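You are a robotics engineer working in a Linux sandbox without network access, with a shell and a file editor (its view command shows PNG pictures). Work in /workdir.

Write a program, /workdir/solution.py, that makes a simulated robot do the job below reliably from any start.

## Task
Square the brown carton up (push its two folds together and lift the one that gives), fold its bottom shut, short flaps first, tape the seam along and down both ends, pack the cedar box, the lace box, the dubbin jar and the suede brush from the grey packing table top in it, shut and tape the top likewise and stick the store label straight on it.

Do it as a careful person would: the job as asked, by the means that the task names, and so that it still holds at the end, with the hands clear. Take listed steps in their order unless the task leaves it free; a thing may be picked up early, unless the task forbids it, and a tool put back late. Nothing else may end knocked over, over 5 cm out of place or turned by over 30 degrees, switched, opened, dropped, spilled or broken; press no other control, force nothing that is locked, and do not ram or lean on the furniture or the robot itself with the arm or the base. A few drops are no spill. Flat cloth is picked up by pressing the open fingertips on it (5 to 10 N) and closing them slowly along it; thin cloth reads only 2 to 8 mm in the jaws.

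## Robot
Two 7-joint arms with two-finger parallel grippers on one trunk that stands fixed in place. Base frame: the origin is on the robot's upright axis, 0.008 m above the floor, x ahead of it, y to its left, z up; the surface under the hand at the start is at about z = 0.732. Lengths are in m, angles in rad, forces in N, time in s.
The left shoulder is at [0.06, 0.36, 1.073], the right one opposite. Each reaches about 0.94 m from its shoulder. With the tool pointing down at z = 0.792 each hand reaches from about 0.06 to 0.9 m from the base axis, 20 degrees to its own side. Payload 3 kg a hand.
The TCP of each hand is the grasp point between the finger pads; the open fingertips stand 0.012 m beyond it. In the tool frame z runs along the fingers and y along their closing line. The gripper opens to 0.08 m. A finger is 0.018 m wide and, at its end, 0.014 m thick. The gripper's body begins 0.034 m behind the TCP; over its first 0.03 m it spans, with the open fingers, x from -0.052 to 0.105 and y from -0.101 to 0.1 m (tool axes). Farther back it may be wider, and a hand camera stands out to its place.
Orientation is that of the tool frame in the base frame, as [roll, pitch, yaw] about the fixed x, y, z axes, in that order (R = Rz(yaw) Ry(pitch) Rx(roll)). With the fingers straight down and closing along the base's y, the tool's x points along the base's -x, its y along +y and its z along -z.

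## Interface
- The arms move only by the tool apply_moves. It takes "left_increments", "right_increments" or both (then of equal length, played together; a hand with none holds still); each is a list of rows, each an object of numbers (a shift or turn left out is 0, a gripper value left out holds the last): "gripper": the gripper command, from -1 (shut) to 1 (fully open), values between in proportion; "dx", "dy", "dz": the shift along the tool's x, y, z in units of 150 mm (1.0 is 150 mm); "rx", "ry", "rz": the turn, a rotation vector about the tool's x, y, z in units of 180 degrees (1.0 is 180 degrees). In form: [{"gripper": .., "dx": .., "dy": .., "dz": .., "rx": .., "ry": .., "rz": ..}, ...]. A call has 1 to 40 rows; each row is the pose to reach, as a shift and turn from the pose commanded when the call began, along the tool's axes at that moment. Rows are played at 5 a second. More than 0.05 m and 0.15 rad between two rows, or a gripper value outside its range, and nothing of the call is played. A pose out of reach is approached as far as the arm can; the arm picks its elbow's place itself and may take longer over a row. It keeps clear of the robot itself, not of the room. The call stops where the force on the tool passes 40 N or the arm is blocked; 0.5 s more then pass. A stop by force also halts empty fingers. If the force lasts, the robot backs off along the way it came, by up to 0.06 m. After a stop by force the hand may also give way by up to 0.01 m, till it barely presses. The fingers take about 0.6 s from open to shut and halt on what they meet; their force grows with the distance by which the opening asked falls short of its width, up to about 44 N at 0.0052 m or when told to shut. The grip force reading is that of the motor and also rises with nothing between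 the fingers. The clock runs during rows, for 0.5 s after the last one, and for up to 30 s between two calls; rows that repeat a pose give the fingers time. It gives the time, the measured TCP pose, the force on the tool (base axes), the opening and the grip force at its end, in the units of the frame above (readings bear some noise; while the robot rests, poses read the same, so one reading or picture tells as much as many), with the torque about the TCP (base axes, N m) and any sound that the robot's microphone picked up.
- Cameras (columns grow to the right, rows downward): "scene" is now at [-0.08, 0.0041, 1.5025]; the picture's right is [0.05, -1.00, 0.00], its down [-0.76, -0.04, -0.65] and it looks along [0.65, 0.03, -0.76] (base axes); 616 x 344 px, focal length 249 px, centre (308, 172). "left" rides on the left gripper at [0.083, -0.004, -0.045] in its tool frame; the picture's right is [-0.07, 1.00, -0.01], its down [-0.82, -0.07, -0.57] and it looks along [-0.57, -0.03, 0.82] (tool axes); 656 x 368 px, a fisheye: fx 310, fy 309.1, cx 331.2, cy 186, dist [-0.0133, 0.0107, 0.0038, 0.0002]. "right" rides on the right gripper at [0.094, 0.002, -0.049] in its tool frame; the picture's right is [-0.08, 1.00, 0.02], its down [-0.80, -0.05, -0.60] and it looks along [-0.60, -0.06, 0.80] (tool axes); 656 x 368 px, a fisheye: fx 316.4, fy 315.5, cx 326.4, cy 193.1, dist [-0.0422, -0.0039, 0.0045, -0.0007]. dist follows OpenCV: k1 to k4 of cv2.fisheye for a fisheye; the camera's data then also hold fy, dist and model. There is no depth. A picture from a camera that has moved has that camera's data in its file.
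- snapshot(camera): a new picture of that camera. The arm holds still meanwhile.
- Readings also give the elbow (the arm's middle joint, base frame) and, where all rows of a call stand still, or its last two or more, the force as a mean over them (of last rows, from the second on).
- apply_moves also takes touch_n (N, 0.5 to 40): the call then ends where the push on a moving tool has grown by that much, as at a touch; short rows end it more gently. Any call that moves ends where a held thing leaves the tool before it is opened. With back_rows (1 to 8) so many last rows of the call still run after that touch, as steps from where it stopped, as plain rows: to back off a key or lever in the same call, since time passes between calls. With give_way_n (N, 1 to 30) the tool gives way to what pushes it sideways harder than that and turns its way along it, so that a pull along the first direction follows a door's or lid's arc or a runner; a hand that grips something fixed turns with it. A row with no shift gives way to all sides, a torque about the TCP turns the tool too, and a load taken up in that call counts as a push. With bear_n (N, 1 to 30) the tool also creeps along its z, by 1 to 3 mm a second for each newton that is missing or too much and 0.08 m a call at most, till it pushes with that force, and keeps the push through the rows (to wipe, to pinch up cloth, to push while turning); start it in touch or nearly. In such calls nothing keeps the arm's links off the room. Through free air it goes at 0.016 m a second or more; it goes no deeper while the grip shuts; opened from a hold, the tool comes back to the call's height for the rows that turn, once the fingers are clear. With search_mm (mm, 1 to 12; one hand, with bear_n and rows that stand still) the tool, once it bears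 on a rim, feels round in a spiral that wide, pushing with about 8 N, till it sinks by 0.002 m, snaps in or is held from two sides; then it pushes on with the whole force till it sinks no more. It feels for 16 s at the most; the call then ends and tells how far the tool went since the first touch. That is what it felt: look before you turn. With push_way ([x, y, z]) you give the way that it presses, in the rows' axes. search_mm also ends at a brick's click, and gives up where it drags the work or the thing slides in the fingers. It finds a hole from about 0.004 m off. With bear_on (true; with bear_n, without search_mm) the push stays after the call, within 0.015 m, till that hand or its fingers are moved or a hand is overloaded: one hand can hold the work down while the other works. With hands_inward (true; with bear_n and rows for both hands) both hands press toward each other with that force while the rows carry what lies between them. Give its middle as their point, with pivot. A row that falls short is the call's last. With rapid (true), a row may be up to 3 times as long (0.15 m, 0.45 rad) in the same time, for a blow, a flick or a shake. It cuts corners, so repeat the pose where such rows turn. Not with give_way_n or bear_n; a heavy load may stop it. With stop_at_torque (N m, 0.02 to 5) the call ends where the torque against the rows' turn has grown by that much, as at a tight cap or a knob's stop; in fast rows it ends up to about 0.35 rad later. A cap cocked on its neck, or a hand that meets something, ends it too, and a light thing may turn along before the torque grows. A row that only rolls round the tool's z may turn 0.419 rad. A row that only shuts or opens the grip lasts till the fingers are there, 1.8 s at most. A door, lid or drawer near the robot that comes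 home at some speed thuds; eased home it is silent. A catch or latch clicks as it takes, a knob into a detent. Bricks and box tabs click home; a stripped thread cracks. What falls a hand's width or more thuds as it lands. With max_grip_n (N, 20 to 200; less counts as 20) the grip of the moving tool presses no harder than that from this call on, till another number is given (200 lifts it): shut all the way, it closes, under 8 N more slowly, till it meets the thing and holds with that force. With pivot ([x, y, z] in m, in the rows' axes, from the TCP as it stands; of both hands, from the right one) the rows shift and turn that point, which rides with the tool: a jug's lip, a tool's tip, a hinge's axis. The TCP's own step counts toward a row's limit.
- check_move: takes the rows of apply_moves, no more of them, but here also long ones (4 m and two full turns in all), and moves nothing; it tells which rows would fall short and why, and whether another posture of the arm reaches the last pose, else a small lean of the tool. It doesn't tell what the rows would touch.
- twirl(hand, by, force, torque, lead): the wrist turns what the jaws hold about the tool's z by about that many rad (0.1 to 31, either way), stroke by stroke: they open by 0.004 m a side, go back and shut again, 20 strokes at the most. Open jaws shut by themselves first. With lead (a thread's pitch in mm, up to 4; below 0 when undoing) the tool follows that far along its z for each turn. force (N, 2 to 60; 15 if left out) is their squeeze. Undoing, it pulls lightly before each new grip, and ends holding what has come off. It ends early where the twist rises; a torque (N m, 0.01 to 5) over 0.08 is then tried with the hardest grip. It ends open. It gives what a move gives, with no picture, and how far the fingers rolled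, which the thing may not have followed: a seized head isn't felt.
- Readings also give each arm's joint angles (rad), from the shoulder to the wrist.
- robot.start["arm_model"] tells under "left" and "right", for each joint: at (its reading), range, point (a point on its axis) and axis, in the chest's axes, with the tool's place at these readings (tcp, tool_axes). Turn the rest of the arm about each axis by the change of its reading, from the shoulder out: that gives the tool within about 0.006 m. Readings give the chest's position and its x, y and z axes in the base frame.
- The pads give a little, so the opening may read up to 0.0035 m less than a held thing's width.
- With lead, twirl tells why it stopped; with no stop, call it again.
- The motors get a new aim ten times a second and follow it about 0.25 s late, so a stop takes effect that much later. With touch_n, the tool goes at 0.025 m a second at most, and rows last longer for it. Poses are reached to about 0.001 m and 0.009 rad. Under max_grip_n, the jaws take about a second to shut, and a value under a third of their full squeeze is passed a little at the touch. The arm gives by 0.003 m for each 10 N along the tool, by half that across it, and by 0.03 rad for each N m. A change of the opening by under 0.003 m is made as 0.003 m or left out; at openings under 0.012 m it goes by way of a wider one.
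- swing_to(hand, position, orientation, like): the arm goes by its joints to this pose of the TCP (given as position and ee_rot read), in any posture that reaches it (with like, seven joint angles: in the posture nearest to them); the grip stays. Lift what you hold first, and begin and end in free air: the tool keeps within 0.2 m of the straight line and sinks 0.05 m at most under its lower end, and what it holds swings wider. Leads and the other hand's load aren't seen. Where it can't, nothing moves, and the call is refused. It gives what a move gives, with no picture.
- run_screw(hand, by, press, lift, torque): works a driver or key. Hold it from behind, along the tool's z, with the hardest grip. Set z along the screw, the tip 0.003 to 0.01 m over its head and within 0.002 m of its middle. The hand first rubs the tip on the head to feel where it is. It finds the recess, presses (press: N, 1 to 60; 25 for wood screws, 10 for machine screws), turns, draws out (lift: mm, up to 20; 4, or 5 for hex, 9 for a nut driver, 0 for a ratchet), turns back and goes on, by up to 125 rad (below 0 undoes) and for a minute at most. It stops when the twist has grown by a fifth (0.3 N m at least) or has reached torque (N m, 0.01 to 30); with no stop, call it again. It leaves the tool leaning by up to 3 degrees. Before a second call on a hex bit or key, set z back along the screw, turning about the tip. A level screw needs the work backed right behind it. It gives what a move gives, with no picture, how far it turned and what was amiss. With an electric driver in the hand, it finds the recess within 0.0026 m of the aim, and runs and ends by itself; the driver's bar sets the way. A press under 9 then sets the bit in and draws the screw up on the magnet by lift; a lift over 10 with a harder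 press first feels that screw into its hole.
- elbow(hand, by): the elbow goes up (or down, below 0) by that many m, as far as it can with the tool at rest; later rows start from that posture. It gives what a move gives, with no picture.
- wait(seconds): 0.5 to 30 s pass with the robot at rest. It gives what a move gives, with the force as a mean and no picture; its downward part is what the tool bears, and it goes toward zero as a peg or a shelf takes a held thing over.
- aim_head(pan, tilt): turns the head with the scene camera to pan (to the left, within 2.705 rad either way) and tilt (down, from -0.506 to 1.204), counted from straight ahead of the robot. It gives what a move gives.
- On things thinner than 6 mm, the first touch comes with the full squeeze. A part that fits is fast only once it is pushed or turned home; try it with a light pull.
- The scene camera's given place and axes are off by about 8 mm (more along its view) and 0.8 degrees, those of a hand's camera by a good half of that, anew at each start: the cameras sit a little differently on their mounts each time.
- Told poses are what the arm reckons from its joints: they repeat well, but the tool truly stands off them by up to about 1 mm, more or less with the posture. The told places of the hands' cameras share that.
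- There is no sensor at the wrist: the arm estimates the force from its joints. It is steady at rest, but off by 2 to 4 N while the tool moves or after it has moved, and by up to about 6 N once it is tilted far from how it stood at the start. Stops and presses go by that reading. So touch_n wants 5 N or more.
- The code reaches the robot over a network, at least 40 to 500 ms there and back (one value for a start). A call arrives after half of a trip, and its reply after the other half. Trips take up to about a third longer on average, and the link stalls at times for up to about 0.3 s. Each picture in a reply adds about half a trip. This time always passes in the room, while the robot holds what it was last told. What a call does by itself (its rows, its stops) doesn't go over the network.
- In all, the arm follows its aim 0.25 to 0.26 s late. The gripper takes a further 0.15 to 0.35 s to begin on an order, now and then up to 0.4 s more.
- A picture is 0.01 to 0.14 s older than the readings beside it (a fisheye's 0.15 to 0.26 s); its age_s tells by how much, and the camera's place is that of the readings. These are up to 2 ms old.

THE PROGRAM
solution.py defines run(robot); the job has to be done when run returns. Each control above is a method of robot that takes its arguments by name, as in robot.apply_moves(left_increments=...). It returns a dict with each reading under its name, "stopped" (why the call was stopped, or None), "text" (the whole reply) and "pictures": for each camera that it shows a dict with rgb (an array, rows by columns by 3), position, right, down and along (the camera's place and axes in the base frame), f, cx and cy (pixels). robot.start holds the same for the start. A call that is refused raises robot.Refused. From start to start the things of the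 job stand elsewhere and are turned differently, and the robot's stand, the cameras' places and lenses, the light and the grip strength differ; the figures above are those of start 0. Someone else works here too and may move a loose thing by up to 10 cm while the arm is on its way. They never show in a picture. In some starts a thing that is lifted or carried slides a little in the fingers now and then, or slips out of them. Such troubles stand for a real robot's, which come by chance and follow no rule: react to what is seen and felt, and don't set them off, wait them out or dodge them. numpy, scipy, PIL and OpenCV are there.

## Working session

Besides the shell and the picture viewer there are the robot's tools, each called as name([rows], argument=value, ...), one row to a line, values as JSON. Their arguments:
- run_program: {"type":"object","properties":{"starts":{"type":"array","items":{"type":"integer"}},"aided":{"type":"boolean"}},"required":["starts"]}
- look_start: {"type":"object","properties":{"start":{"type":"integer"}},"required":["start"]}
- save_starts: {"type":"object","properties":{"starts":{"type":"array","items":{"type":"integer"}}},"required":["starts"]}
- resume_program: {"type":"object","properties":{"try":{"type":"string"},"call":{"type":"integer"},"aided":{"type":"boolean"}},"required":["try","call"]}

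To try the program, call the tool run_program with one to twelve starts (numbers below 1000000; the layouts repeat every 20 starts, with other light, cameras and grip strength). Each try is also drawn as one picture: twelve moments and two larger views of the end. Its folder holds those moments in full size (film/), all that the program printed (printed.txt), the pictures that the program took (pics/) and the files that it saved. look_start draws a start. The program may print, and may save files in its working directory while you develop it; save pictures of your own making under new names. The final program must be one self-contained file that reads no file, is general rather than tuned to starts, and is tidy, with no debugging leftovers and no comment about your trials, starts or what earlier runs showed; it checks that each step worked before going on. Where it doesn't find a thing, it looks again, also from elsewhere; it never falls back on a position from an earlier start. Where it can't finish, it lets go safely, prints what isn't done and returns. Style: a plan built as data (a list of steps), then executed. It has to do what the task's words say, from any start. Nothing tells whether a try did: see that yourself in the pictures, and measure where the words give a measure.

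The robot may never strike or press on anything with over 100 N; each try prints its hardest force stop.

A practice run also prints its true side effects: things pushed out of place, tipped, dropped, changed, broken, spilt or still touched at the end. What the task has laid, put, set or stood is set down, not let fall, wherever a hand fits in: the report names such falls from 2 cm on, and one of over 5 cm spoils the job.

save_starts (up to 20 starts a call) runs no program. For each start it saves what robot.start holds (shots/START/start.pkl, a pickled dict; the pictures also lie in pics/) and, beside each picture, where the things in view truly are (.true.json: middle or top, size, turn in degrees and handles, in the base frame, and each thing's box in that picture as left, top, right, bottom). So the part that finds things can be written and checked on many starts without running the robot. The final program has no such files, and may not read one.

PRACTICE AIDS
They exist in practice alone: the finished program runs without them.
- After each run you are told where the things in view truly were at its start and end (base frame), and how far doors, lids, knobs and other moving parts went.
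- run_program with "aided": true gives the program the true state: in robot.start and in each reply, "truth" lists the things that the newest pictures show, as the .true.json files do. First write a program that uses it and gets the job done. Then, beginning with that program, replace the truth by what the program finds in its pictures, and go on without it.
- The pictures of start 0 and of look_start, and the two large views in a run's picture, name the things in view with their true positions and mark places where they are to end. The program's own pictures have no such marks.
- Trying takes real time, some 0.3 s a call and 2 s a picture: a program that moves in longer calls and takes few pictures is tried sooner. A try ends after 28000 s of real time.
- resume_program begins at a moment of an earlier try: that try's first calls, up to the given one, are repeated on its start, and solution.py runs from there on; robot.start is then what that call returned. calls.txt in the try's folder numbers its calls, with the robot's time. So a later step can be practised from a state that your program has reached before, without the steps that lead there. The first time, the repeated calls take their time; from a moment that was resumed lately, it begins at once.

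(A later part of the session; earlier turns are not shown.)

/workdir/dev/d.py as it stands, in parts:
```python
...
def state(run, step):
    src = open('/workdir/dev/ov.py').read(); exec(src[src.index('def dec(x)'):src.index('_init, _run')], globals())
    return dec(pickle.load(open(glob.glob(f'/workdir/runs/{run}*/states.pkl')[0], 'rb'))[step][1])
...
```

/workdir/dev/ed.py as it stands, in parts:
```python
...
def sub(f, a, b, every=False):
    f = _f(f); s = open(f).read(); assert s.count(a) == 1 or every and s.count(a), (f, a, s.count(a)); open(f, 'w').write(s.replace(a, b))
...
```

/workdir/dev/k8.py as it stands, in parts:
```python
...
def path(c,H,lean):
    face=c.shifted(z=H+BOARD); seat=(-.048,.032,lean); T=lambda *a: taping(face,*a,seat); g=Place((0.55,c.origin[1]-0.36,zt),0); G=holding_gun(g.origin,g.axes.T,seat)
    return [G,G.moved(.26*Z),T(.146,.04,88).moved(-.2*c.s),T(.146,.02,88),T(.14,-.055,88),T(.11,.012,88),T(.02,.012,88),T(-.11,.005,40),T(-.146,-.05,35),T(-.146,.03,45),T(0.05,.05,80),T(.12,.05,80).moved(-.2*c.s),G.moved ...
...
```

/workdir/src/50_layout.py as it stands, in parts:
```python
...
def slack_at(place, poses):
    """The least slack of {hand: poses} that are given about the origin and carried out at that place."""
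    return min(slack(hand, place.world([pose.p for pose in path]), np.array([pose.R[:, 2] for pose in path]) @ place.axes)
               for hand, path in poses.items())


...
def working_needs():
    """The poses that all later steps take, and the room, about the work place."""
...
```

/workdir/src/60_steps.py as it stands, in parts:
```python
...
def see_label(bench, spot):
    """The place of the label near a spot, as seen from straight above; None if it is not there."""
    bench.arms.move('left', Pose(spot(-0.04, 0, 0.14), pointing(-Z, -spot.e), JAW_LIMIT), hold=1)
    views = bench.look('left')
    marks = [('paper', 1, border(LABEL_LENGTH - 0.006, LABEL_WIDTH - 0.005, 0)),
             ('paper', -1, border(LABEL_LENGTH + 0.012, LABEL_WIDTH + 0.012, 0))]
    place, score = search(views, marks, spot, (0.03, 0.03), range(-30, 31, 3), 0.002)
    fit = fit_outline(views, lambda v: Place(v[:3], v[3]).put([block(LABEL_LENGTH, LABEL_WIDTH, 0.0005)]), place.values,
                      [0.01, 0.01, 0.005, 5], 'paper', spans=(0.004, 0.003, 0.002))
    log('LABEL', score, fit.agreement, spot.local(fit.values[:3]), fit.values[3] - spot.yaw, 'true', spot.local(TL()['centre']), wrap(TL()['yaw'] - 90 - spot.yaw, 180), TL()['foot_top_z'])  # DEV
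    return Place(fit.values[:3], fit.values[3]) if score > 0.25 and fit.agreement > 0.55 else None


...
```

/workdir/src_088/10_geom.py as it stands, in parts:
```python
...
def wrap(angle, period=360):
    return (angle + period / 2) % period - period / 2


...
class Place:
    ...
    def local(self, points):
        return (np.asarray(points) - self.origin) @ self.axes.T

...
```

```bash
cd /workdir && python3 - <<'E'
exec(open('dev/ed.py').read())
sub('60', "if score > 0.25 and fit.agreement > 0.55 else None", "if score > 0.3 and fit.agreement > 0.6 else None")
E
cat src/30_poses.py src/50_layout.py
```

```text
# ---------------------------------------------------------------- where the hands go

TIP = 0.011      # from the TCP to the fingertips


def fingertip(point, R, width, edge=0, side=0.0):
    """The pose that puts the fingertips on a point: edge 1 is their camera side, -1 the other."""
    return Pose(point - R @ [0.009 * edge, side, TIP], R, width)


def sliding(flat, hold, up):
    """Both hands side by side on the flat carton."""
    line = flat.shifted(*hold[:2], turn=hold[2])
    return tuple(fingertip(line(0, 0.1 * side, FLAT_THICKNESS + up), pointing(-Z, side * line.s), 0) for side in (1, -1))


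def at_folds(flat, a, b, tilt_a, tilt_b):
    """Both hands against the folds of the lying carton, which are at a and b (along, up)."""
    return tuple(fingertip(flat(along - FLAT_LENGTH / 2, 0, up), leaning(inward, tilt, -inward), 0, edge=-1)
                 for (along, up), tilt, inward in ((a, tilt_a, flat.e), (b, tilt_b, -flat.e)))


def prising(flat, angle, squeeze, up=0.0, bite=0.0):
    """The folds pushed together and the right one lifted, till the walls stand at that angle.

    The fingertips' edges have to meet the folds level with the creases, or the carton locks; bite raises the right one.
    """
    return at_folds(flat, (squeeze / 2, up + BOARD + 0.001),
                    (LONG + SHORT * cos(angle) - squeeze / 2, up + BOARD + 0.0013 + SHORT * sin(angle) + bite), 7, 12)


def overbending(flat, angle, slope, tilt_a, tilt_b, squeeze, lift):
    """The open carton between the hands, with the line between its folds rising at that slope."""
    diagonal = np.array([LONG + SHORT * cos(angle), SHORT * sin(angle)])
    rocked = max(heading(diagonal) - slope, 0)
    a = np.array([LONG - LONG * cos(rocked), LONG * sin(rocked) + lift + BOARD])
    b = a + (np.linalg.norm(diagonal) - squeeze) * np.array([cos(slope), sin(slope)])
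    return at_folds(flat, a, b, tilt_a, tilt_b)


# Angle between the walls, slope between the folds, lean of each hand, squeeze and lift.
OVERBENDING = ((55, 12, 12, 12, 0.003, 0.004), (70, 5, 18, 14, 0.002, 0.006), (90, 0, 25, 16, 0.001, 0.008),
               (108, 0, 31, 16, 0, 0.008), (126, 0, 40, 16, 0, 0.008))
CARRYING = (115, 0, 33, 16, 0, 0.05)
EASING = ((115, 0, 33, 16, 0, 0.015), (115, 12, 38, 12, 0, 0.004), (105, 18, 36, 12, 0, 0.002), (95, 22, 32, 12, 0, 0.002),
          (85, 25, 27, 12, 0, 0.002), (75, 27, 21, 12, 0, 0.002))


def upending(tube, height, angle, lift, width=0):
    """The right hand on the upper bottom flap of the lying tube, which is tipped up by that angle."""
    turn = rot(-tube.e, angle)
    middle = tube(0, 0, TUBE_LENGTH / 2 * sin(angle) + (height / 2 + 0.002) * cos(angle) + lift)
    return Pose(middle + turn @ (-(TUBE_LENGTH / 2 - 0.02) * tube.s + height / 2 * Z),
                turn @ pointing(tube.s, tube.e), width)


def on_flap(crease, inward, angle, radius, off):
    """A point off the outer face of a flap that is folded inward by that angle."""
    return crease + radius * (sin(angle) * inward + cos(angle) * Z) + off * (sin(angle) * Z - cos(angle) * inward)


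def on_bottom_short_flaps(rim, angle, off=0.0, up=0.0):
    """Both hands on the short flaps of the carton that stands crosswise, leaning out past its upright long flaps."""
    return tuple(Pose(on_flap(rim(end * LONG / 2, -0.008, up - BOARD), -end * rim.e, angle, 0.042, 0.0175 + off),
                      leaning(-end * rim.e, 42, -rim.s), 0) for end in (-1, 1))


def on_top_short_flaps(rim, angle, off=0.0, up=0.0):
    """The left hand on the far short flap and the right on the near one, equally far from the creases."""
    poses = []
    for end, tilt in ((1, 10), (-1, 40)):
        inward = -end * rim.e
        R = leaning(inward, tilt, end * rim.s)
        bulk = 0.014 * abs((cos(angle) * inward - sin(angle) * Z) @ R[:, 1])
        radius = np.interp(angle, [0, 30, 80], [0.068 - 0.014 * sin(tilt), 0.066 - 0.014 * sin(tilt + 30), 0.043])
        poses.append(fingertip(on_flap(rim(end * LONG / 2, 0, up - BOARD), inward, angle, radius, bulk + off), R, 0))
    return tuple(poses)


def holding_short_flaps(rim, up):
    return Pose(rim(0, 0.04, up + 0.002), pointing(-Z, rim.s), JAW_LIMIT)


def on_long_flap(rim, hand, angle, up=0.0, by_edge=False):
    """A hand on the long flap on its side. The right one ends nearly upright, to hold the carton.

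    An empty carton would slide from a plain push, so there the sloping fingertips press on the flap's edge.
    """
    inward = -SIDE[hand] * rim.s
    last_tilt = {'left': 38, 'right': 17}[hand]
    tilt = np.interp(angle, [-25, 0, 57, 90] if by_edge else [-20, 20, 57, 90], [33 * by_edge, 33, 33, last_tilt])
    R = leaning(inward, tilt, -inward)
    off = BOARD + 0.018 * sin(max(0, angle + tilt - 90))
    if by_edge:
        radius, off = np.interp(angle, [0, 12, 35, 55, 90], [0.083, 0.079, 0.077, 0.072, 0.06]), off * ramp(angle, 0, 40)
    else:
        radius = np.interp(angle, [-25, -10, 50, 90], [FLAP, 0.066, 0.066, 0.055])
    point = on_flap(rim(0.03, SIDE[hand] * SHORT / 2, up), inward, angle, radius, off)
    return fingertip(point + R[:, 2] * TIP * ramp(angle, -10, -25), R, JAW_LIMIT, edge=-1)


def holding_long_flaps(face, up, width):
    return fingertip(face(-0.07, 0, up), leaning(face.e, 10, -face.e), width, edge=1)


def pressing(face, e, s, up, width=0, tilt=10):
    """The left fingertips on the carton's upper face."""
    return fingertip(face(e, s, up), leaning(-face.s, tilt, face.s), width, edge=1)


def spreading(rim, angle, radius=0.062):
    """Both hands inside the long flaps, which are bent outward by that angle."""
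    return tuple(Pose(on_flap(rim(0, side * SHORT / 2), side * rim.s, angle, radius, 0.017),
                      leaning(-side * rim.s, 18 - 10 * ramp(angle, 0, 45), side * rim.s), 0) for side in (1, -1))


def holding_gun(origin, axes, seat=GUN_SEAT):
    return Pose(origin + axes @ [seat[0], GUN_HANDLE_Y, seat[1]], axes @ pointing(-Z, -X))


def gun_in_hand(hand, seat, points):
    """Where points of the gun are, with the hand at that pose."""
    grip = holding_gun(0, np.eye(3), seat)
    return hand.world((points - grip.p) @ grip.R)


def rearing_gun(place, share, seat=GUN_SEAT):
    """The gun part of the way from lying at a place to hanging nose down.

    Its nose stays just over the table meanwhile: held out level, its weight would twist it in the fingers.
    """
    axes = rot(Z, place.yaw * (1 - share)) @ rot(Y, 75 * share) @ rot(X, 90 * share ** 1.5)
    pose = holding_gun(0, axes, seat)
    lowest = (corners_of(KINDS['tape gun'].solids) @ axes[2]).min()
    into_reach = np.clip(0.55 - place.origin[0], -0.15, 0.06) * share
    return Pose(place(seat[0] + into_reach, GUN_HANDLE_Y, pose.p[2] - lowest + 0.003 * (share > 0)), pose.R)


def at_handle_end(place, side, lean, e=-0.171, up=0.027):
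    """The right hand on the end of the fallen gun's handle, with its camera toward the nose (side 1) or away from it."""
    return Pose(place(e, 0, up), leaning(place.e, lean, side * place.e), 0.05)


def taping(face, e, up, pitch, seat=GUN_SEAT):
    """The gun over the seam, nose down by that pitch, with the roller's axle at (e, up)."""
    axes = rot(face.s, pitch) @ np.column_stack([face.e, Z, -face.s])
    return holding_gun(face(e, 0, up) - axes @ GUN_ROLLER, axes, seat)


def clamping(place, angle, below, squeeze, lift):
    """Both hands against the long walls, that far below the taped face, with the carton turned over by that angle."""
    half = (RIM_ON_FLAPS + BOARD) / 2
    turn, tilt = rot(place.s, angle), 13 * (1 - angle / 90)
    middle = place(0, 0, (LONG / 2 + BOARD) * abs(sin(angle)) + half * abs(cos(angle)) + lift)
    edge = -1 if tilt > 0 else 1
    poses = []
    for inward in (-place.s, place.s):
        point = -0.05 * place.e + (half - below - 0.009 * edge) * Z - inward * (SHORT / 2 + BOARD + 0.001 - squeeze)
        poses.append(fingertip(middle + turn @ point, turn @ leaning(inward, 90 - tilt, -Z), JAW_LIMIT, edge))
    return tuple(poses)


def reaching_in(place, roll, tilt, e, s, up, width=None):
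    """The left hand in the open carton, with its palm lengthwise between the short walls."""
    R = rot(place.s, -roll) @ rot(place.e, tilt) @ pointing(-Z, place.s)
    return Pose(place(e + 0.074 * (R[:, 2] @ place.e), s, up), R, width)


def gripping(name, place, turn, lean=None):
    """The left hand round one of the goods, with its camera turned by that angle from the thing's length."""
    (_, width, height), (off_middle, depth, packing_lean), _ = GOODS[name]
    along = place.shifted(turn=turn)
    return Pose(along(off_middle, 0, height - depth), leaning(along.e, packing_lean if lean is None else lean, along.e),
                width + 0.024)


def dragging(name, place, turn):
    return fingertip(place(z=corners_of(KINDS[name].solids)[:, 2].max()), upright(place.yaw + turn), 0)


def peeling(label, side, slant, out, up, width):
    """The right hand at a front corner of the label, with its lower pad that far outside it and above the feeder.

    The fingers come from that side, or slant from there toward the front.
    """
    toward = -side * label.s * cos(slant) - label.e * sin(slant)
    R = leaning(toward, 57, side * np.cross(Z, toward))
    pad = label(0.0355 + 0.003 * sin(slant), side * 0.026, FEEDER_HEIGHT + up) - out * toward
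    return Pose(pad + R[:, 1] * np.sign(R[2, 1]) * width / 2, R, width)


def laying_label(spot, side, slant, up, width, back=0.0, dip=3):
    """The right hand that holds the label by that corner, level over a spot."""
    toward = spot.s * cos(slant) + side * spot.e * sin(slant)
    return Pose(spot(-side * 0.0355, -LABEL_WIDTH / 2, up + width / 2) - back * toward,
                rot(spot.s, dip * side) @ pointing(toward, side * np.cross(Z, toward)), width)


# ---------------------------------------------------------------- making room

SHOULDER = {hand: np.array([0.06, 0.36 * SIDE[hand], 1.073]) for hand in HANDS}
ARM_FOLDED, ARM_STRETCHED = 0.22, 0.712      # from the shoulder to the wrist
CROSSWISE = -90                               # turn of the lying and of the newly stood carton from the work place


def slack(hand, points, directions):
    """How much an arm has to spare, folding or stretching, with its TCP at the points and its fingers along the directions."""
    arm = points - 0.207 * directions - SHOULDER[hand]
    axial = (arm * directions).sum(-1)
    length = np.hypot(axial, np.sqrt((arm ** 2).sum(-1) - axial ** 2) - 0.088)
    return np.min(np.minimum(length - ARM_FOLDED, ARM_STRETCHED - length))


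def within_reach(hand, pose):
    """A pose in free air, shifted toward the shoulder or away from it as far as the arm needs."""
    inward = unit((SHOULDER[hand] - pose.p) * [1, 1, 0])
    shifts = sorted(np.arange(-0.3, 0.3, 0.005), key=abs)
    return max((pose.moved(shift * inward) for shift in shifts), key=lambda pose: min(slack(hand, pose.p, pose.R[:, 2]), 0.01))


def slack_at(place, poses):
    """The least slack of {hand: poses} that are given about the origin and carried out at that place."""
    return min(slack(hand, place.world([pose.p for pose in path]), np.array([pose.R[:, 2] for pose in path]) @ place.axes)
               for hand, path in poses.items())


def ease(hand, pose, solids):
    """The least margin that a pose leaves: to the solids, to the arm's reach and to the stops of the wrist."""
    twist = np.degrees(tip_and_twist(hand, pose.R)[2])
    from_middle = abs(twist - heading(pose.p - SHOULDER[hand]) - 180 + 45 * SIDE[hand])
    from_stop = min(160 - from_middle, abs(wrap(twist - WRIST_STOP[hand])))
    return min(clearance(pose.world(hand_points(pose.width)), solids), slack(hand, pose.p, pose.R[:, 2]), from_stop / 1000)


def underside(*clouds):
    """Of many points, the lowest over each small square of the table."""
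    points = np.vstack(clouds)
    points = points[np.argsort(points[:, 2])]
    return points[np.unique(np.rint(points[:, :2] / 0.015), axis=0, return_index=True)[1]]


def swept(poses):
    return [pose.world(hand_points(pose.width or 0)) for path in poses.values() for pose in path]


def on_table(table, points):
    """How far points lie inside the table's front and side edges."""
    local = table.local(points)
    return np.minimum(local[..., 0], TABLE_WIDTH / 2 - np.abs(local[..., 1]))


def lack(margin, wanted):
    return (np.maximum(wanted - np.asarray(margin), 0) / 0.01) ** 2


def lying_place(work):
    """Where the squared carton is laid down, far enough out for the right hand to get in front of it."""
    return work.shifted(0.02, turn=CROSSWISE)


def squaring_needs():
    """The poses that squaring up takes, and the room, about the flat carton."""
    pairs = [prising(ORIGIN, 2, -0.02), prising(ORIGIN, 2, 0.012), prising(ORIGIN, 45, 0),
             *(overbending(ORIGIN, *stage) for stage in OVERBENDING[::2])]
    poses = dict(zip(HANDS, zip(*pairs)))
    return poses, underside(patch(FLAT_LENGTH, TUBE_LENGTH, 0, count=(13, 9)), *swept(poses))


@functools.lru_cache(None)
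def working_needs():
    """The poses that all later steps take, and the room, about the work place."""
    rim, tube = ORIGIN.shifted(z=RIM_UPRIGHT), lying_place(ORIGIN)
    pairs = [clamping(ORIGIN, angle, below, squeeze, 0) for below, angles in ((0.025, range(0, 91, 15)), (0.088, range(90, 181, 15)))
             for angle in angles for squeeze in (0, -0.015)]
    pairs += [overbending(tube.shifted(0.035), *EASING[-1]), overbending(tube.shifted(0.015), *EASING[-1]), spreading(rim, 105)]
    pairs += [tuple(on_long_flap(rim, hand, -80) for hand in HANDS)]
    pairs += [on_top_short_flaps(rim, angle, 0.02) for angle in (0, 119)]
    guns = [taping(ORIGIN.shifted(z=height + BOARD), *stage) for height in (RIM_ON_FLAPS, RIM_UPRIGHT)
            for stage in ((0.14, -0.055, 88), (0.14, 0.03, 88), (0.1, 0.155, 88), (-0.135, 0.012, 40), (-0.138, -0.05, 18))]
    left, right = zip(*pairs)
    poses = {'left': left, 'right': [*right, *guns, upending(tube, 0.14, 0, 0), upending(tube, 0.14, 90, 0.02)]}
    gun = wireframe(KINDS['tape gun'].solids)
    cartons = [wireframe(Carton(tube, 'lying', 66).solids), wireframe(Carton(ORIGIN, 'upright', 90, (-105, 0, -105, 0)).solids),
               *(ring(radius, 0, count=32) for radius in np.arange(0.01, 0.17, 0.03))]
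    return poses, underside(*swept(poses), *(gun_in_hand(pose, GUN_SEAT, gun) for pose in guns), *cartons)


def sliding_path(start, goal, count=7):
    """The flat carton on its way; it gets clear of its neighbours before most of the turn."""
    return [start.toward(goal, min(1.5 * share, 1), share ** 1.5) for share in np.linspace(0, 1, count)]


def sliding_hold(path):
    """Where on the flat carton (e, s, turn) the fingertips can best follow it along that path."""
    middle = path[0].toward(path[-1], 0.5)
    turn = heading(middle.origin) / 2 - middle.yaw

    def merit(hold):
        tips = np.abs([pose.p[:2] for pose in sliding(ORIGIN, hold, 0)])
        on_sheet = np.min([FLAT_LENGTH / 2 - 0.022, TUBE_LENGTH / 2 - 0.022] - tips)
        reach = min(slack(hand, pose.p, -Z) for place in path for hand, pose in zip(HANDS, sliding(place, hold, 0.05)))
        return 10 * min(on_sheet, 0) + min(reach, 0.03) - 0.05 * np.hypot(*hold[:2])

    return max(itertools.product(np.arange(-0.1, 0.11, 0.02), np.arange(-0.1, 0.11, 0.02), [turn]), key=merit)


def solids_of(things, names):
    return [solid for name in names for solid in things[name].put(KINDS[name].solids)]


def in_the_way(things, name, room):
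    return clearance(room, solids_of(things, [name])) < 0.015


def cheapest(places, first_costs, further_cost):
    """The place of the least whole cost; the further cost is worked out only where it can matter."""
    best, least = None, np.inf
    for k in np.argsort(first_costs)[:600]:
        if first_costs[k] >= least:
            break
        cost = first_costs[k] + further_cost(places[k])
        if cost < least:
            best, least = places[k], cost
    return best


def choose_work_place(things):
    table, (poses, room) = things['table'], working_needs()
    fixtures = solids_of(things, FIXTURES)
    places = [Place((x, y, table.origin[2]), yaw)
              for x in np.arange(0.49, 0.63, 0.01) for y in np.arange(0.02, 0.3, 0.01) for yaw in np.arange(0, max(7, 80 * y - 3), 3)]
    wrists = np.array([pose.p - 0.207 * pose.R[:, 2] for pose in poses['right']])
    costs = [lack(slack_at(place, poses), 0.025) + lack(on_table(table, place.world(patch(LONG, SHORT, 0))).min(), 0.02)
             + lack(np.linalg.norm((place.world(wrists) - SHOULDER['left'])[:, :2], axis=1).min(), 0.25)
             + 8 * np.linalg.norm(place.origin[:2] - (0.55, 0.08)) + 0.05 * abs(place.yaw - 4) for place in places]
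    at_gun = np.vstack([rearing_gun(things['tape gun'].shifted(e), share).world(hand_points(0.05))
                        for e, share in ((-0.017, 0), (0, 0), (0, 0.25), (0, 0.5), (0, 1))])
    held_shut = [block(LONG + 0.01, SHORT + 0.01, 0.4), block(0.15, 0.21, 0.4, -0.11)]
    return cheapest(places, costs, lambda place: lack(clearance(place.world(room), fixtures), 0.03)
                    + lack(clearance(at_gun, place.put(held_shut)), 0.025)
                    + 0.3 * sum(in_the_way(things, name, place.world(room)) for name in GOODS))


def choose_squaring_place(things, flat, work):
    table, (poses, room) = things['table'], squaring_needs()
    fixtures, sheet = solids_of(things, FIXTURES), border(FLAT_LENGTH, TUBE_LENGTH, 0.01, (14, 8))
    gap = min(clearance(flat.world(sheet), fixtures), 0.01)
    staying = [name for name in GOODS if not in_the_way(things, name, work.world(working_needs()[1]))]
    places = [flat] + [Place(work(e, s), yaw) for e in np.arange(-0.1, 0.11, 0.02) for s in np.arange(-0.1, 0.15, 0.01)
                       for yaw in range(-120, -59, 10)]
    costs = [lack(slack_at(place, poses), 0.03) + lack(on_table(table, place.world(patch(0.4, WALL, 0))).min(), 0.025)
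             + 3 * place.distance(work) + (wrap(place.yaw + 85) / 40) ** 4 + 0.4 * (place is not flat)
             + place.distance(flat) + abs(wrap(place.yaw - flat.yaw)) / 200 for place in places]

    def further_cost(place):
        way = np.vstack([step.world(sheet) for step in sliding_path(flat, place)])
        return (lack(clearance(place.world(room), fixtures), 0.022) + lack(clearance(way, fixtures), gap)
                + 0.3 * sum(in_the_way(things, name, np.vstack([way, place.world(room)])) for name in staying))

    return cheapest(places, costs, further_cost)


def room_needed(flat, squaring, work):
    sheet = patch(FLAT_LENGTH, TUBE_LENGTH, 0, count=(13, 9))
    return underside(work.world(working_needs()[1]), squaring.world(squaring_needs()[1]),
                     *(step.world(sheet) for step in sliding_path(flat, squaring)))


def grip_turns(name):
    return range(0, 360, 30 if name == 'dubbin jar' else 180)


def easiest_grip(name, place, solids):
    """The turn of the hand that takes a thing best for packing, and the margin that it leaves."""
    margins = {turn: ease('left', gripping(name, place, turn), solids) for turn in grip_turns(name)}
    turn = max(margins, key=lambda turn: min(margins[turn], 0.02) - abs(wrap(place.yaw + turn - 90)) / 1e5)
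    return turn, margins[turn]


def round_open_carton(things, name, work):
    """What stands on the table when a thing's turn to be packed has come."""
    order = list(GOODS)
    return solids_of(things, [*FIXTURES, *order[order.index(name) + 1:]]) + work.put([block(LONG + 0.03, SHORT + 0.15, RIM_UPRIGHT + FLAP)])


def can_stay(things, name, room, work):
    return not in_the_way(things, name, room) and easiest_grip(name, things[name], round_open_carton(things, name, work))[1] > 0.007


def possible_grips(name, place, solids, margin):
    """The turns and leans with which the hand can take a thing, leaving that margin."""
    return [(turn, lean) for lean in (8, 0, 20, -15, 32, -30) for turn in grip_turns(name)
            if ease('left', gripping(name, place, turn, lean), solids) > margin]


def choose_parking(things, name, solids, room, work, margin):
    """The nearest spot out of the way from which a thing can be packed, with the turn and lean of a grip to get it there."""
    table, place, shape = things['table'], things[name], wireframe(KINDS[name].solids)
    later, grips = round_open_carton(things, name, work), possible_grips(name, place, solids, margin)[:8]
    spots = [table.shifted(e, s, turn=turn) for e in np.arange(0.05, 0.5, 0.02) for s in np.arange(-0.1, 0.56, 0.02)
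             for turn in range(0, 360, 30)]
    low = cKDTree(room[room[:, 2] < table.origin[2] + GOODS[name].size[2] + 0.007, :2])
    spots.sort(key=lambda spot: (work.local(spot.origin)[1] < 0, spot.distance(place) + abs(wrap(spot.yaw - place.yaw)) / 2000))
    for spot in spots if grips else ():
        points = spot.world(shape)
        if (on_table(table, points).min() > 0.015 + margin and low.query(points[:, :2])[0].min() > 0.025
                and clearance(points, solids) > 0.012 + 2 * margin and easiest_grip(name, spot, later)[1] > 0.016):
            for grip in grips:
                if ease('left', gripping(name, spot, *grip), solids) > margin:
                    return spot, grip
    return None


def dragging_turn(hand, name, place, solids):
    return max(range(0, 360, 10), key=lambda turn: ease(hand, dragging(name, place, turn), solids))


def choose_drag(hand, name, place, solids, will_do):
    """The nearest spot that will do to which a thing can be dragged, and the turn of the hand that drags it."""
    shape, turn = wireframe(KINDS[name].solids), dragging_turn(hand, name, place, solids)
    gap = min(clearance(place.world(shape), solids), 0.008)
    for length, way in itertools.product(np.arange(0.02, 0.25, 0.01), range(0, 360, 15)):
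        path = [place.shifted(far * cos(way), far * sin(way)) for far in np.linspace(length, 0, 5)]
        if (all(clearance(spot.world(shape), solids) >= gap for spot in path) and will_do(path[0])
                and all(ease(hand, dragging(name, spot, turn), solids) > 0 for spot in path)):
            return path[0], turn
    return None
```

View /workdir/runs/096_start138/film.png

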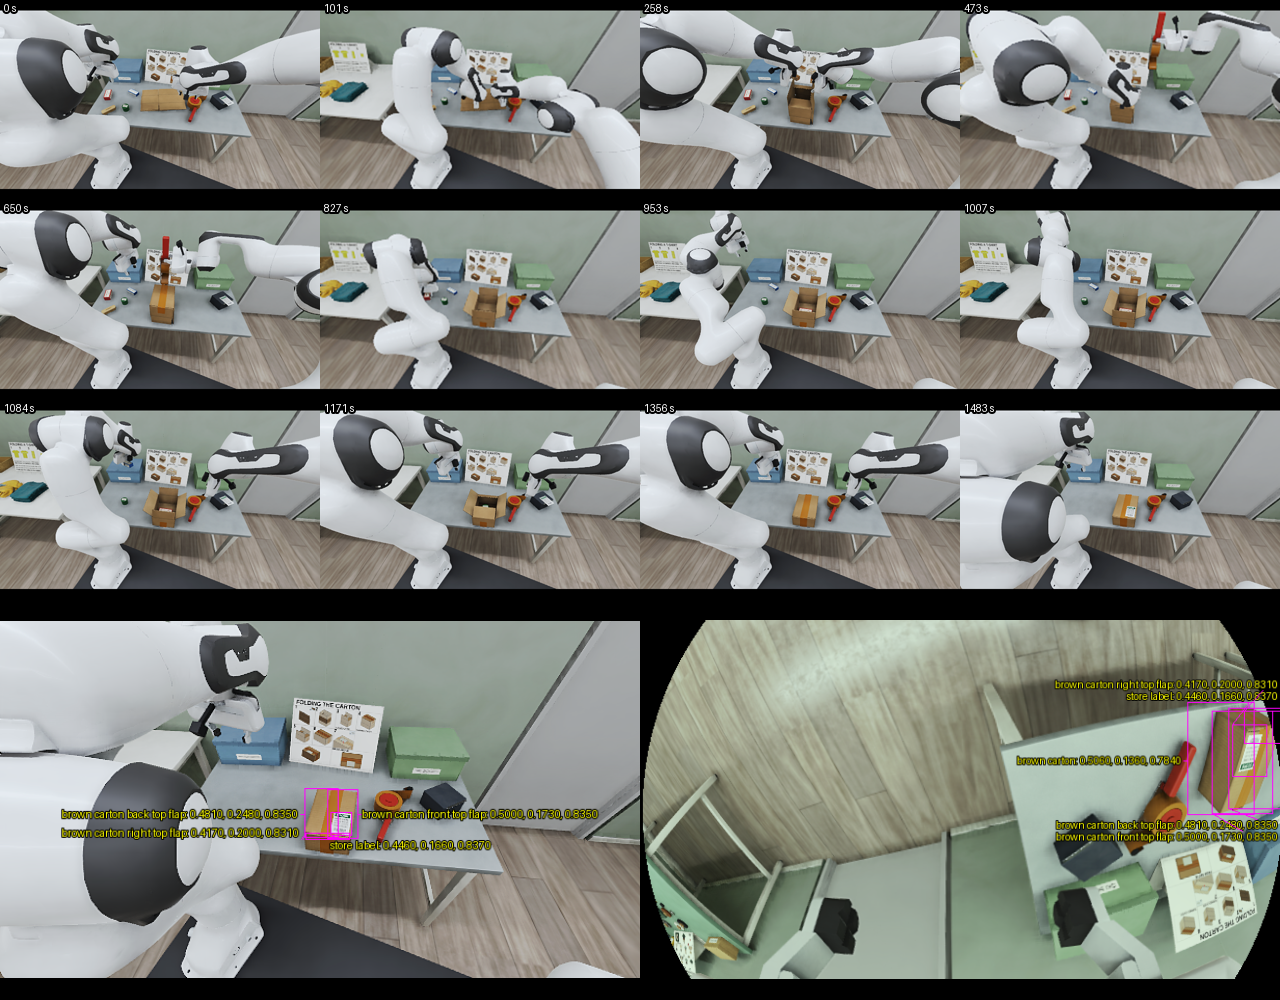

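```bash
cd /workdir && for r in runs/096*; do grep -m1 -A3 ' L1600 ' $r/log.txt | awk -v r=${r##*start} '{ match($0,/r\*? \[[^]]*\] F\[[^]]*\]/); s=substr($0,RSTART,RLENGTH); sub(/.*F/,"F",s); printf "%s %s | ", (NR==1?r:""), s} END{print ""}'; done; sed -n '/^STEP 7/,/^STEP 9/p' runs/096_start138/log.txt | grep -E '^CARTON|L1600|L1602|out of|ROLL' | cut -c1-330; cat src/20_arms.py
```

```text
128 F[0 1 6] |  F[-1 -1  5] |  F[-4  1  7] |  F[-6  1 15] | 
129 F[2 0 7] |  F[ 2 -1  6] |  F[0 4 6] |  F[-2  2 13] | 
130 F[1 1 9] |  F[2 0 7] |  F[-2  1  9] |  F[-4  0 14] | 
131 F[ 0 -1  5] |  F[-1 -2  4] |  F[0 1 4] |  F[-3  0 13] | 
132 F[ 3 -1  8] |  F[ 3 -2  7] |  F[0 0 7] |  F[-1  0 15] | 
133 F[0 1 6] |  F[-1  1  5] |  F[-2  2  6] |  F[-5  0 14] | 
134 F[ 0 -2 10] |  F[ 0 -3  7] |  F[1 0 6] |  F[ 0  0 13] | 
135 F[1 1 5] |  F[2 0 3] |  F[0 1 7] |  F[-1  1 14] | 
136 F[0 0 4] |  F[ 0 -1  2] |  F[0 1 6] |  F[-4  1 13] | 
137 F[1 0 6] |  F[1 0 4] |  F[0 3 7] |  F[-2  2 14] | 
138 F[-6 -8 36] |  F[-4 -4 34] |  F[ 1 -1  7] |   | 
139 F[-1  0  7] |  F[-1 -1  6] |  F[-2  0  8] |  F[-3  0 15] | 
CARTON on flaps [0.489 0.209] 13.2 85.9 [-2 57 -2 58] agr 0.79 0.57 | true [0.489 0.21  0.858] yaw 12.0 tilt 90 bw=93 lbf=61 lw=87 rbf=54 rw=87
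  #125 t251 L1600 l [0.479 0.247 0.912] F[1 0 1] w80.1 r* [0.529 0.179 0.988] F[-6 -8 36] w79.4 
  #127 t257 L1602 l [0.463 0.326 1.04 ] F[ 0 -1  0] w80.1 r* [0.531 0.183 0.992] F[ 1 -1  7] w79.8 stopped in row 2 (right hand): the force on the tool passed its limit at 53 N (the readings are from after the stop); the commanded pose is now the me
CARTON on flaps [0.504 0.237] 13.1 88.2 [13 56 -9 58] agr 0.62 0.51 0.62 0.46 | true [0.502 0.247 0.858] yaw 12.0 tilt 90 btf=9 bw=92 fbf=7 lbf=87 lw=88 rbf=54 rw=88
  #147 t292 L1600 l [0.495 0.276 0.912] F[1 1 6] w80.1 r* [0.542 0.21  0.97 ] F[0 1 6] w79.8 
  #149 t298 L1602 l [0.476 0.354 1.04 ] F[ 1 -2  0] w80.1 r* [0.539 0.22  0.926] F[1 2 6] w79.4 
CARTON on flaps [0.519 0.238] 13.6 87.6 [55 90 45 90] agr 0.70 0.49 | true [0.518 0.24  0.858] yaw 13.0 tilt 90 bbf=47 btf=8 bw=92 fbf=52 ftf=-5 lbf=89 lw=88 rbf=89 rw=88
CARTON on flaps [0.519 0.239] 13.7 87.7 [54 90 45 90] agr 0.71 0.54 | true [0.518 0.24  0.858] yaw 13.0 tilt 90 bbf=47 bw=92 fbf=52 ftf=-5 lbf=89 lw=88 rbf=89 rw=88
  #184 t374 L1759 l [0.459 0.222 0.924] F[-1 -1 18] w34.7 r* [0.684 0.274 1.107] F[ -1   3 -10] w22.0  right hand out of reach, approached as far as the arm can: row 3 (row 3: the arm is stretched; short by 0.005 m and 0.0 rad)
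FAIL Blocked('out of reach') [2121, 1809, 1759, 1737, 350, 345]
CARTON on flaps [0.515 0.239] 14.4 87.2 [55 90 52 90] agr 0.72 0.59 | true [0.514 0.24  0.858] yaw 13.0 tilt 90 bbf=53 bw=92 fbf=53 ftf=-6 lbf=89 lw=88 rbf=89 rw=88
  #231 t483 L1759 l [0.455 0.222 0.924] F[-2  1 16] w35.0 r* [0.679 0.278 1.107] F[  1   2 -11] w22.0  right hand out of reach, approached as far as the arm can: row 3 (row 3: the arm is stretched; short by 0.004 m and 0.0 rad)
FAIL Blocked('out of reach') [2121, 1809, 1759, 1737, 350, 345]
CARTON on flaps [0.511 0.238] 14.0 87.4 [55 90 52 90] agr 0.70 0.59 | true [0.511 0.239 0.858] yaw 13.0 tilt 90 bbf=53 bw=92 fbf=53 ftf=-6 lbf=89 lw=88 rbf=89 rw=88
ROLL 88 aim [140. -55.] give [0.5 0.2]
ROLL 88 aim [136. -55.] give [0.1 0.3]
ROLL 88 aim [125. -55.] give [1.4 0.3]
ROLL 88 aim [115.9 -55. ] give [ 8.6 -0.4]
ROLL 88 aim [118.5  24.5] give [-0.3 -0.3]
ROLL 88 aim [109.5  22.5] give [0.1 0.4]
ROLL 88 aim [109.5  11.5] give [-0.4  0.2]
ROLL 88 aim [109.5   6.4] give [-0.2  2. ]
ROLL 88 aim [109.5   4.1] give [-0.4  4.3]
ROLL 88 aim [20.   4.1] give [0.2 4.6]
ROLL 70 aim [-123.5    8.1] give [-0.4 -0.5]
ROLL 18 aim [-134.    12.5] give [-0.5 -1. ]
ROLL 18 aim [-138.   -6.] give [-1.1 -0.3]
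ROLL 18 aim [-136.   -6.] give [-0.9 -0.6]
ROLL 18 aim [-125.   -6.] give [-5.2 -2.4]
ROLL 18 aim [-125.   -6.] give [-5.1 -2.3]
ROLL 18 aim [-124.  -50.] give [-5.3 -2.2]
ROLL 40 aim [-138.   40.] give [0.1 0.8]
ROLL 80 aim [50. 70.] give [0.5 0.8]
CARTON on flaps [0.509 0.242] 15.5 86.8 [90 90 90 90] agr 0.65 0.65 | true [0.509 0.242 0.858] yaw 14.0 tilt 90 bbf=90 btf=8 bw=93 fbf=90 ftf=-8 lbf=90 lw=87 rbf=90 rw=87
# ---------------------------------------------------------------- the arms

ROW_LIMIT, JAW_LIMIT = 40, 0.08
Hold = namedtuple('Hold', 'least_width put_back')
WRIST_STOP = {'left': -40, 'right': 55}     # camera heading that a wrist cannot turn through


def tip_and_twist(hand, R):
    """An orientation as the tipping of the fingers and the twist about them (rad)."""
    z = R[:, 2]
    tipping = unit(np.cross(-Z, z)) * np.arccos(np.clip(-z[2], -1, 1))
    twist = heading(Rotation.from_rotvec(-tipping).apply(R[:, 0]))
    twist = (twist - WRIST_STOP[hand]) % 360 + WRIST_STOP[hand]
    return np.array([tipping[0], tipping[1], np.radians(twist)])


def orientation(angles):
    return Rotation.from_rotvec([angles[0], angles[1], 0]).as_matrix() @ upright(np.degrees(angles[2]))


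def angle_between(A, B):
    return Rotation.from_matrix(A.T @ B).magnitude()


class Arms:
    """Moves the hands along poses given in the base frame."""

    def __init__(self, robot):
        self.robot = robot
        self.readings = dict(robot.start)
        self.aim = {hand: self.pose(hand) for hand in HANDS}      # what each hand was last told
        self.holds = dict.fromkeys(HANDS)                         # what each hand holds; only release() opens it

    def pose(self, hand):
        R = Rotation.from_euler('xyz', self.readings[hand + '_ee_rot']).as_matrix()
        return Pose(np.array(self.readings[hand + '_position'], float), R)

    def width(self, hand):
        return float(self.readings[hand + '_gripper_width'])

    def force(self, hand):
        return np.array(self.readings[hand + '_ft_force'], float)

    def call(self, control, **arguments):
        try:
            reply = getattr(self.robot, control)(**arguments)
        except self.robot.Refused as refusal:
            raise Blocked(refusal) from None
        self.readings.update(reply)
        return reply

    def rows(self, paths, step, turn):
        """Paths cut into rows of at most that step (m) and turn (rad), in time with each other."""
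        rows = {hand: [] for hand in paths}
        last = {hand: np.r_[self.aim[hand].p, tip_and_twist(hand, self.aim[hand].R)] for hand in paths}
        for poses in zip(*paths.values()):
            goal = {hand: np.r_[pose.p, tip_and_twist(hand, pose.R)] for hand, pose in zip(paths, poses)}
            gaps = [goal[hand] - last[hand] for hand in paths]
            count = max(max(np.linalg.norm(d[:3]) / step, (np.hypot(*d[3:5]) + abs(d[5])) / turn) for d in gaps)
            count = max(1, int(np.ceil(count - 1e-6)))
            for hand, pose in zip(paths, poses):
                for v in np.linspace(last[hand], goal[hand], count + 1)[1:]:
                    rows[hand].append(Pose(v[:3], orientation(v[3:]), pose.width))
            last = goal
        return rows

    def increments(self, rows):
        arguments = {}
        for hand, poses in rows.items():
            start, coded = self.aim[hand], []
            for pose in poses:
                shift = start.R.T @ (pose.p - start.p) / 0.15
                turn = Rotation.from_matrix(start.R.T @ pose.R).as_rotvec() / np.pi
                row = dict(zip(('dx', 'dy', 'dz', 'rx', 'ry', 'rz'), map(float, [*shift, *turn])))
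                if pose.width is not None:
                    row['gripper'] = -1.0 if self.holds[hand] else float(np.clip(2 * pose.width / JAW_LIMIT - 1, -1, 1))
                coded.append(row)
            arguments[hand + '_increments'] = coded
        return arguments

    def go(self, paths, step=0.04, turn=0.14, hold=0, **options):
        """Play {hand: poses}. Returns whether a touch that was asked for ended the move."""
        rows = {hand: poses + poses[-1:] * hold for hand, poses in self.rows(paths, step, turn).items()}
        alarms = 0
        while any(rows.values()):
            count = min(len(list(itertools.takewhile(lambda pose: angle_between(self.aim[hand].R, pose.R) < 2.9,
                                                     poses[:ROW_LIMIT]))) for hand, poses in rows.items())
            reply = self.call('apply_moves', **self.increments({h: r[:count] for h, r in rows.items()}), **options)
            reason = reply['stopped'] or ('out of reach' if 'out of reach' in reply['text'] else None)
            for hand, poses in rows.items():
                self.aim[hand] = self.pose(hand) if reason else poses[count - 1].jaws(None)
            for hand in rows:
                self.check_hold(hand)
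            if reason and 'left the tool' in reason and alarms < 3:
                alarms += 1
                row = re.search(r'row (\d+)', reason)
                count = int(row.group(1)) - 1 if row else count
            elif reason and 'touch_n' in options and 'out of reach' not in reason:
                return True
            elif reason:
                raise Blocked(reason)
            rows = {hand: poses[count:] for hand, poses in rows.items()}
        return False

    def move(self, hand, *poses, **options):
        return self.go({hand: poses}, **options)

    def both(self, *pairs, **options):
        """Play (left pose, right pose) pairs."""
        return self.go(dict(zip(HANDS, zip(*pairs))), **options)

    def shift(self, hand, by, width=None, **options):
        return self.move(hand, self.aim[hand].moved(by).jaws(width), **options)

    def settle(self, *hands):
        """In free air a hand is where it was told to be."""
        for hand in hands:
            self.aim[hand] = self.pose(hand)

    def repose(self, hand, joints):
        """Bring an arm into the posture nearest to these joint angles (rad), if it can, with the hand where it is."""
        aim = self.aim[hand]
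        with contextlib.suppress(Blocked):
            self.call('swing_to', hand=hand, position=aim.p.tolist(), like=[float(angle) for angle in joints],
                      orientation=Rotation.from_matrix(aim.R).as_euler('xyz').tolist())

    def straighten(self, hand):
        """The elbow wanders as an arm works: bring it back in line with the hand."""
        joints = self.readings[hand + '_joint angles']
        if abs(joints[2]) > 0.25:
            self.repose(hand, (joints[0] + joints[2], 0, 0, *joints[3:]))

    def back_off(self, hand):
        self.shift(hand, 0.005 * Z - 0.035 * self.aim[hand].R[:, 2], step=0.01)

    def shut(self, hand, force=200):
        """Shut the jaws, and tell how wide they stay."""
        opening = self.width(hand)
        self.holds[hand] = Hold(0, lambda: self.release(hand, opening))
        self.shift(hand, 0, width=0, hold=4, max_grip_n=force)
        return self.width(hand)

    def pinch_flap(self, hand):
        expect(self.shut(hand) > 0.001, 'the flap is not between the fingers')
        self.holds[hand] = self.holds[hand]._replace(least_width=0.001)

    def put_back(self, hand):
        if self.holds[hand]:
            self.holds[hand].put_back()

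    def check_hold(self, hand):
        if self.holds[hand] and self.width(hand) < self.holds[hand].least_width:
            self.holds[hand] = None
            raise Slipped(f'the {hand} hand is empty')

    def release(self, hand, *widths):
        self.holds[hand] = None
        self.move(hand, *[self.aim[hand].jaws(width) for width in widths], hold=2, max_grip_n=200)

    def bear(self, hand, newtons):
        """Press down with that force; it stays on while the other hand works."""
        aim = self.aim[hand]
        self.move(hand, aim, hold=5, bear_n=newtons, bear_on=True, push_way=[float(v) for v in aim.R.T @ -Z])
        self.aim[hand] = Pose(self.pose(hand).p - 0.0003 * newtons * Z, aim.R)
```

```bash
cd /workdir && cat > dev/of.py <<'E'
exec(open('/workdir/dev/d.py').read())
for run in sorted(os.path.basename(f) for a in sys.argv[1:] for f in glob.glob(f'/workdir/runs/{a}*')):
    out=[]
    for st in (7,8,9,10,15,16,17,18):
        try: S=state(run,st)
        except Exception: continue
        c,w=S['carton'].place,S['work']; l=w.local(c.origin)*1000
        out.append(f'{l[0]:3.0f},{l[1]:3.0f},{wrap(c.yaw-w.yaw):2.0f}' + (f' ({slack_at(c,{"right":working_needs()[0]["right"][-12:-2]})*1000:.0f})' if st in (8,17) else ''))
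    print(run[-3:], w.values[[0,1,3]].round(2), ' | '.join(out))
E
python3 dev/of.py 094 096; cat src/00_head.py | sed -n 1,70p
```

```text
120 [0.55 0.08 6.  ]   0, -1, 1 |   7, -9, 1 (34) |   1, 15, 1 |   1,  1,-1 |   1,  2,-1 |   1,  1,-1 |   0,  0,-1 (39) |   3, -1,-0
121 [0.54 0.08 6.  ]   1, -0, 0 |  -3,-12, 1 (19) |  -5,-13, 2 |  -1,  2,-0 |   0,  2,-1 |  -0, -0,-0 |  -0, -0, 0 (30) |   1, -2,-0
122 [0.49 0.1  3.  ]  -2, -2,-1 |  11,-11,-1 (28) |   9,-13,-0 |  -5,  2,-2 |  -3,  4,-2 |  -6,  3,-2 |  -7,  1,-1 (37) |  -5,  1,-1
123 [0.51 0.18 3.  ]  -0, -1, 0 |  11,-11, 1 (61) |   8,-11, 2 |  -1,  0,-0 |   3,  1,-1 |   2, -0,-1 |   2, -1,-0 (69) |   3, -1, 0
124 [0.56 0.04 0.  ]   1, -1,-1 |   2,-11,-1 (19) |   3,-14,-0 |  -3,  3,-2 |  -0,  5,-3 |  -2,  4,-2 |  -3,  4,-2 (31) |   1,  3,-2
125 [0.55 0.08 3.  ]   1, -1,-1 |   7, 13,-3 (65) |   5, 12,-3 |  -1,  1,-1
126 [0.55 0.12 6.  ]   1, -0, 1 |   6,-10, 2 (41) |   6,-11, 2 |  -1,  0,-1 |   2, -0,-1 |   1, -0, 0 |   1, -2, 0 (48) |   1, -3, 0
127 [0.58 0.04 3.  ]   3,  1,-0 |   8, -9, 0 (30) |   8,-12, 0 |  -2,  1,-0 |   3,  2,-1 |   3,  1,-0 |   3, -1,-0 (33) |   5, -3, 0
128 [0.55 0.11 6.  ]  -2,  0, 0 |  -3, -7, 1 (49) |  -1, -9, 1 |  -0,  1,-0 |   1,  3,-1 |  -0,  2,-0 |  -0,  1,-0 (56) |   2, -0,-0
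129 [0.55 0.06 3.  ]   2, -1,-1 |  -8, -9,-1 (21) |  -7, -9, 0 |  -1,  0,-1 |   4,  1,-1 |   2, -0,-0 |   3,  0,-0 (31) |   3, -1, 0
130 [0.56 0.08 6.  ]  -1,  2, 1 |  -8, -2, 1 (32) |  -9, -6, 2 |  -0,  3,-1 |   3,  6,-0 |   1,  5, 0 |   1,  6, 0 (44) |   3,  4, 0
131 [0.55 0.08 6.  ]   4,  2, 0 |  -2, -3,-0 (29) |  -2, -6, 1 |   0,  5,-2 |   1,  7,-2 |   1,  7,-2 |  -0,  7,-1 (40) |   1,  6,-1
132 [0.61 0.07 6.  ]   1, -0,-0 |   7, -8,-0 (11) |   5, -9, 0 |  -3,  2,-0 |   0,  3,-1 |   1,  3,-0 |   0,  1,-0 (16) |   2, -0,-0
133 [0.54 0.11 3.  ]   1, -1,-1 |   5, -6,-1 (60) |   5,-10, 0 |  -0,  2,-1 |   0,  2,-1 |   1,  2,-0 |  -0,  0,-0 (60) |   0, -1,-0
134 [0.55 0.08 3.  ]  -0,  1, 1 |   6, -8, 1 (37) |   8,-11, 1 |  -2,  2,-2 |  -0,  3,-2 |  -2,  3,-1 |  -1,  1,-1 (47) |   1,  1,-1
135 [0.55 0.08 3.  ]  -1, -1, 0 |   2, -7, 0 (36) |  -0, -8, 0 |  -3,  1,-0 |  -3,  2, 0 |  -4,  3, 1 |  -4,  1, 1 (37) |  -2, -2, 1
136 [0.54 0.08 6.  ]   2, -0,-0 |  -7, -4, 0 (18) |  -6, -8, 1 |  -1,  1,-0 |   3,  2,-0 |   2,  3, 0 |   2,  2, 0 (29) |   3,  1, 0
137 [0.49 0.11 0.  ]  -1, -1, 0 |  -8, -7, 0 (46) |  -9, -7, 1 |  -2, -1,-1 |  -1,  0,-1 |  -3, -2,-1 |  -2, -2,-1 (58) |   1, -2,-1
138 [ 0.49  0.21 12.  ]  -1, -0, 1 |  34, 22, 2 (-13) |  25, 27, 3 |  -3,  2,-2 |  -0,  4,-2 |  -2,  2,-2 |  -0, -0,-2 (42) |   1,  0,-2
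139 [0.52 0.08 3.  ]   4,  1, 0 |  -8, -7, 1 (18)
"""Make up the brown carton, pack it, tape it and label it.

The job is the list PLAN at the end of this file; run() carries it out step by step.
Lengths are in metres and angles in degrees, unless a name says otherwise.
"""
import contextlib
import functools
import itertools
import re
from collections import namedtuple

import cv2
import numpy as np
from scipy import ndimage
from scipy.spatial import ConvexHull, cKDTree
from scipy.spatial.transform import Rotation

X, Y, Z = np.eye(3)
HANDS = ('left', 'right')
SIDE = {'left': 1, 'right': -1}

# The carton: its creases, its flaps and its board.
LONG, SHORT, WALL, FLAP, BOARD = 0.22, 0.15, 0.101, 0.076, 0.0035
FLAT_LENGTH, TUBE_LENGTH, FLAT_THICKNESS, FLAT_ANGLE = LONG + SHORT, WALL + 2 * FLAP, 0.012, 2
RIM_ON_FLAPS, RIM_UPRIGHT = 0.176, 0.1025      # height of the upper long flaps' creases

# About how far the upper flaps (right long, far short, left long, near short) are folded in at each stage.
OPEN, SHORTS_IN, HALF_SHUT, SHUT = (0, 0, 0, 0), (0, 58, 0, 58), (48, 90, 44, 90), (90, 90, 90, 90)
SPREAD, SPREAD_SHORTS_IN = (-50, 0, -50, 0), (-50, 58, -50, 58)

# The goods: their size; how far from the middle, how deep and at what lean they are gripped;
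# and the roll, tilt and place (e, s, up) of the hand that sets them down in the carton.
Good = namedtuple('Good', 'size grip stow')
GOODS = {'suede brush': Good((0.11, 0.036, 0.032), (0.02, 0.004, 17), (-33, 25, 0.0, 0.017, 0.053)),
         'cedar box': Good((0.1, 0.05, 0.036), (0.015, 0.004, 12), (0, 20, 0.004, 0.013, 0.05)),
         'lace box': Good((0.095, 0.04, 0.026), (0.008, 0.004, 15), (-33, 15, -0.004, 0.008, 0.072)),
         'dubbin jar': Good((0.052, 0.052, 0.044), (0.0, 0.008, 8), (0, 8, 0.003, 0.002, 0.083))}

# The tape gun, in its own frame: x toward the nose, z along the roll's axle.
GUN_WIDTH, ROLLER_RADIUS = 0.058, 0.0125
GUN_HANDLE_Y, GUN_ROLLER = -0.017, np.array([0.141, -0.05, GUN_WIDTH / 2])
GUN_SEAT = (-0.029, 0.033)           # x and z of the grip on the handle, with a finger against the roll
HIGH_GUN_SEAT = (-0.029, 0.042)      # keeps the palm above the label feeder

LABEL_LENGTH, LABEL_WIDTH, FEEDER_HEIGHT = 0.09, 0.06, 0.075
LABEL_OFF_SEAM = -0.036      # the label goes on the right long flap
FIXTURES = ('blue store box', 'green store box', 'leaflet', 'tape gun', 'label')
TABLE_WIDTH, TABLE_HEIGHT = 1.2, 0.74      # the height is a first guess, till it is measured


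class Trouble(Exception):
    """A step did not go as it should."""


class Blocked(Trouble):
    """A move was stopped or fell short."""


class Slipped(Trouble):
    """What the hand held is no longer in it."""


def expect(condition, complaint):
    if not condition:
        raise Trouble(complaint)
```

```bash
cd /workdir && grep -B1 '^ROLL' runs/096_start139/log.txt | sed -E 's/ l \[[^]]*\] F\[[^]]*\] w[0-9.]+//' | cut -c1-120 | sed -n 9,26p
```

```text
ROLL 88 aim [115. -55.] give [6.3 0.9]
  #195 t330 L1761 r* [0.656 0.078 1.028] F[ 5 -1 -2] w22.3 
ROLL 88 aim [111.5 -55. ] give [7.2 0.8]
  #196 t330 L1761 r* [0.654 0.077 1.028] F[ 5 -2 -3] w22.6 
ROLL 88 aim [109. -55.] give [8.1 0.7]
  #197 t334 L1762 r* [0.661 0.079 1.107] F[-1  0 -4] w22.0  heard: rip, rip
ROLL 88 aim [118.5  24.5] give [0.6 1.3]
  #198 t335 L1763 r* [0.652 0.078 1.105] F[-1 -2 -3] w22.0 
ROLL 88 aim [109.5  22.5] give [1.1 1.5]
  #199 t337 L1763 r* [0.651 0.078 1.094] F[-1 -1 -4] w22.0 
ROLL 88 aim [109.5  11.5] give [-0.   0.9]
  #200 t338 L1763 r* [0.653 0.077 1.091] F[ 2 -2  3] w22.0  heard: rip
ROLL 88 aim [109.5   6. ] give [5.8 2.7]
  #201 t339 L1763 r* [0.653 0.077 1.087] F[ 1 -2  0] w22.3 
ROLL 88 aim [109.5   3.2] give [5.9 1.6]
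  #202 t340 L1763 r* [0.654 0.078 1.082] F[ 2 -2 -1] w22.6  heard: rip
ROLL 88 aim [109.5  -1.5] give [6.9 1.5]
  #203 t343 L1764 r* [0.567 0.07  1.084] F[ 8 -2  4] w33.2 
```

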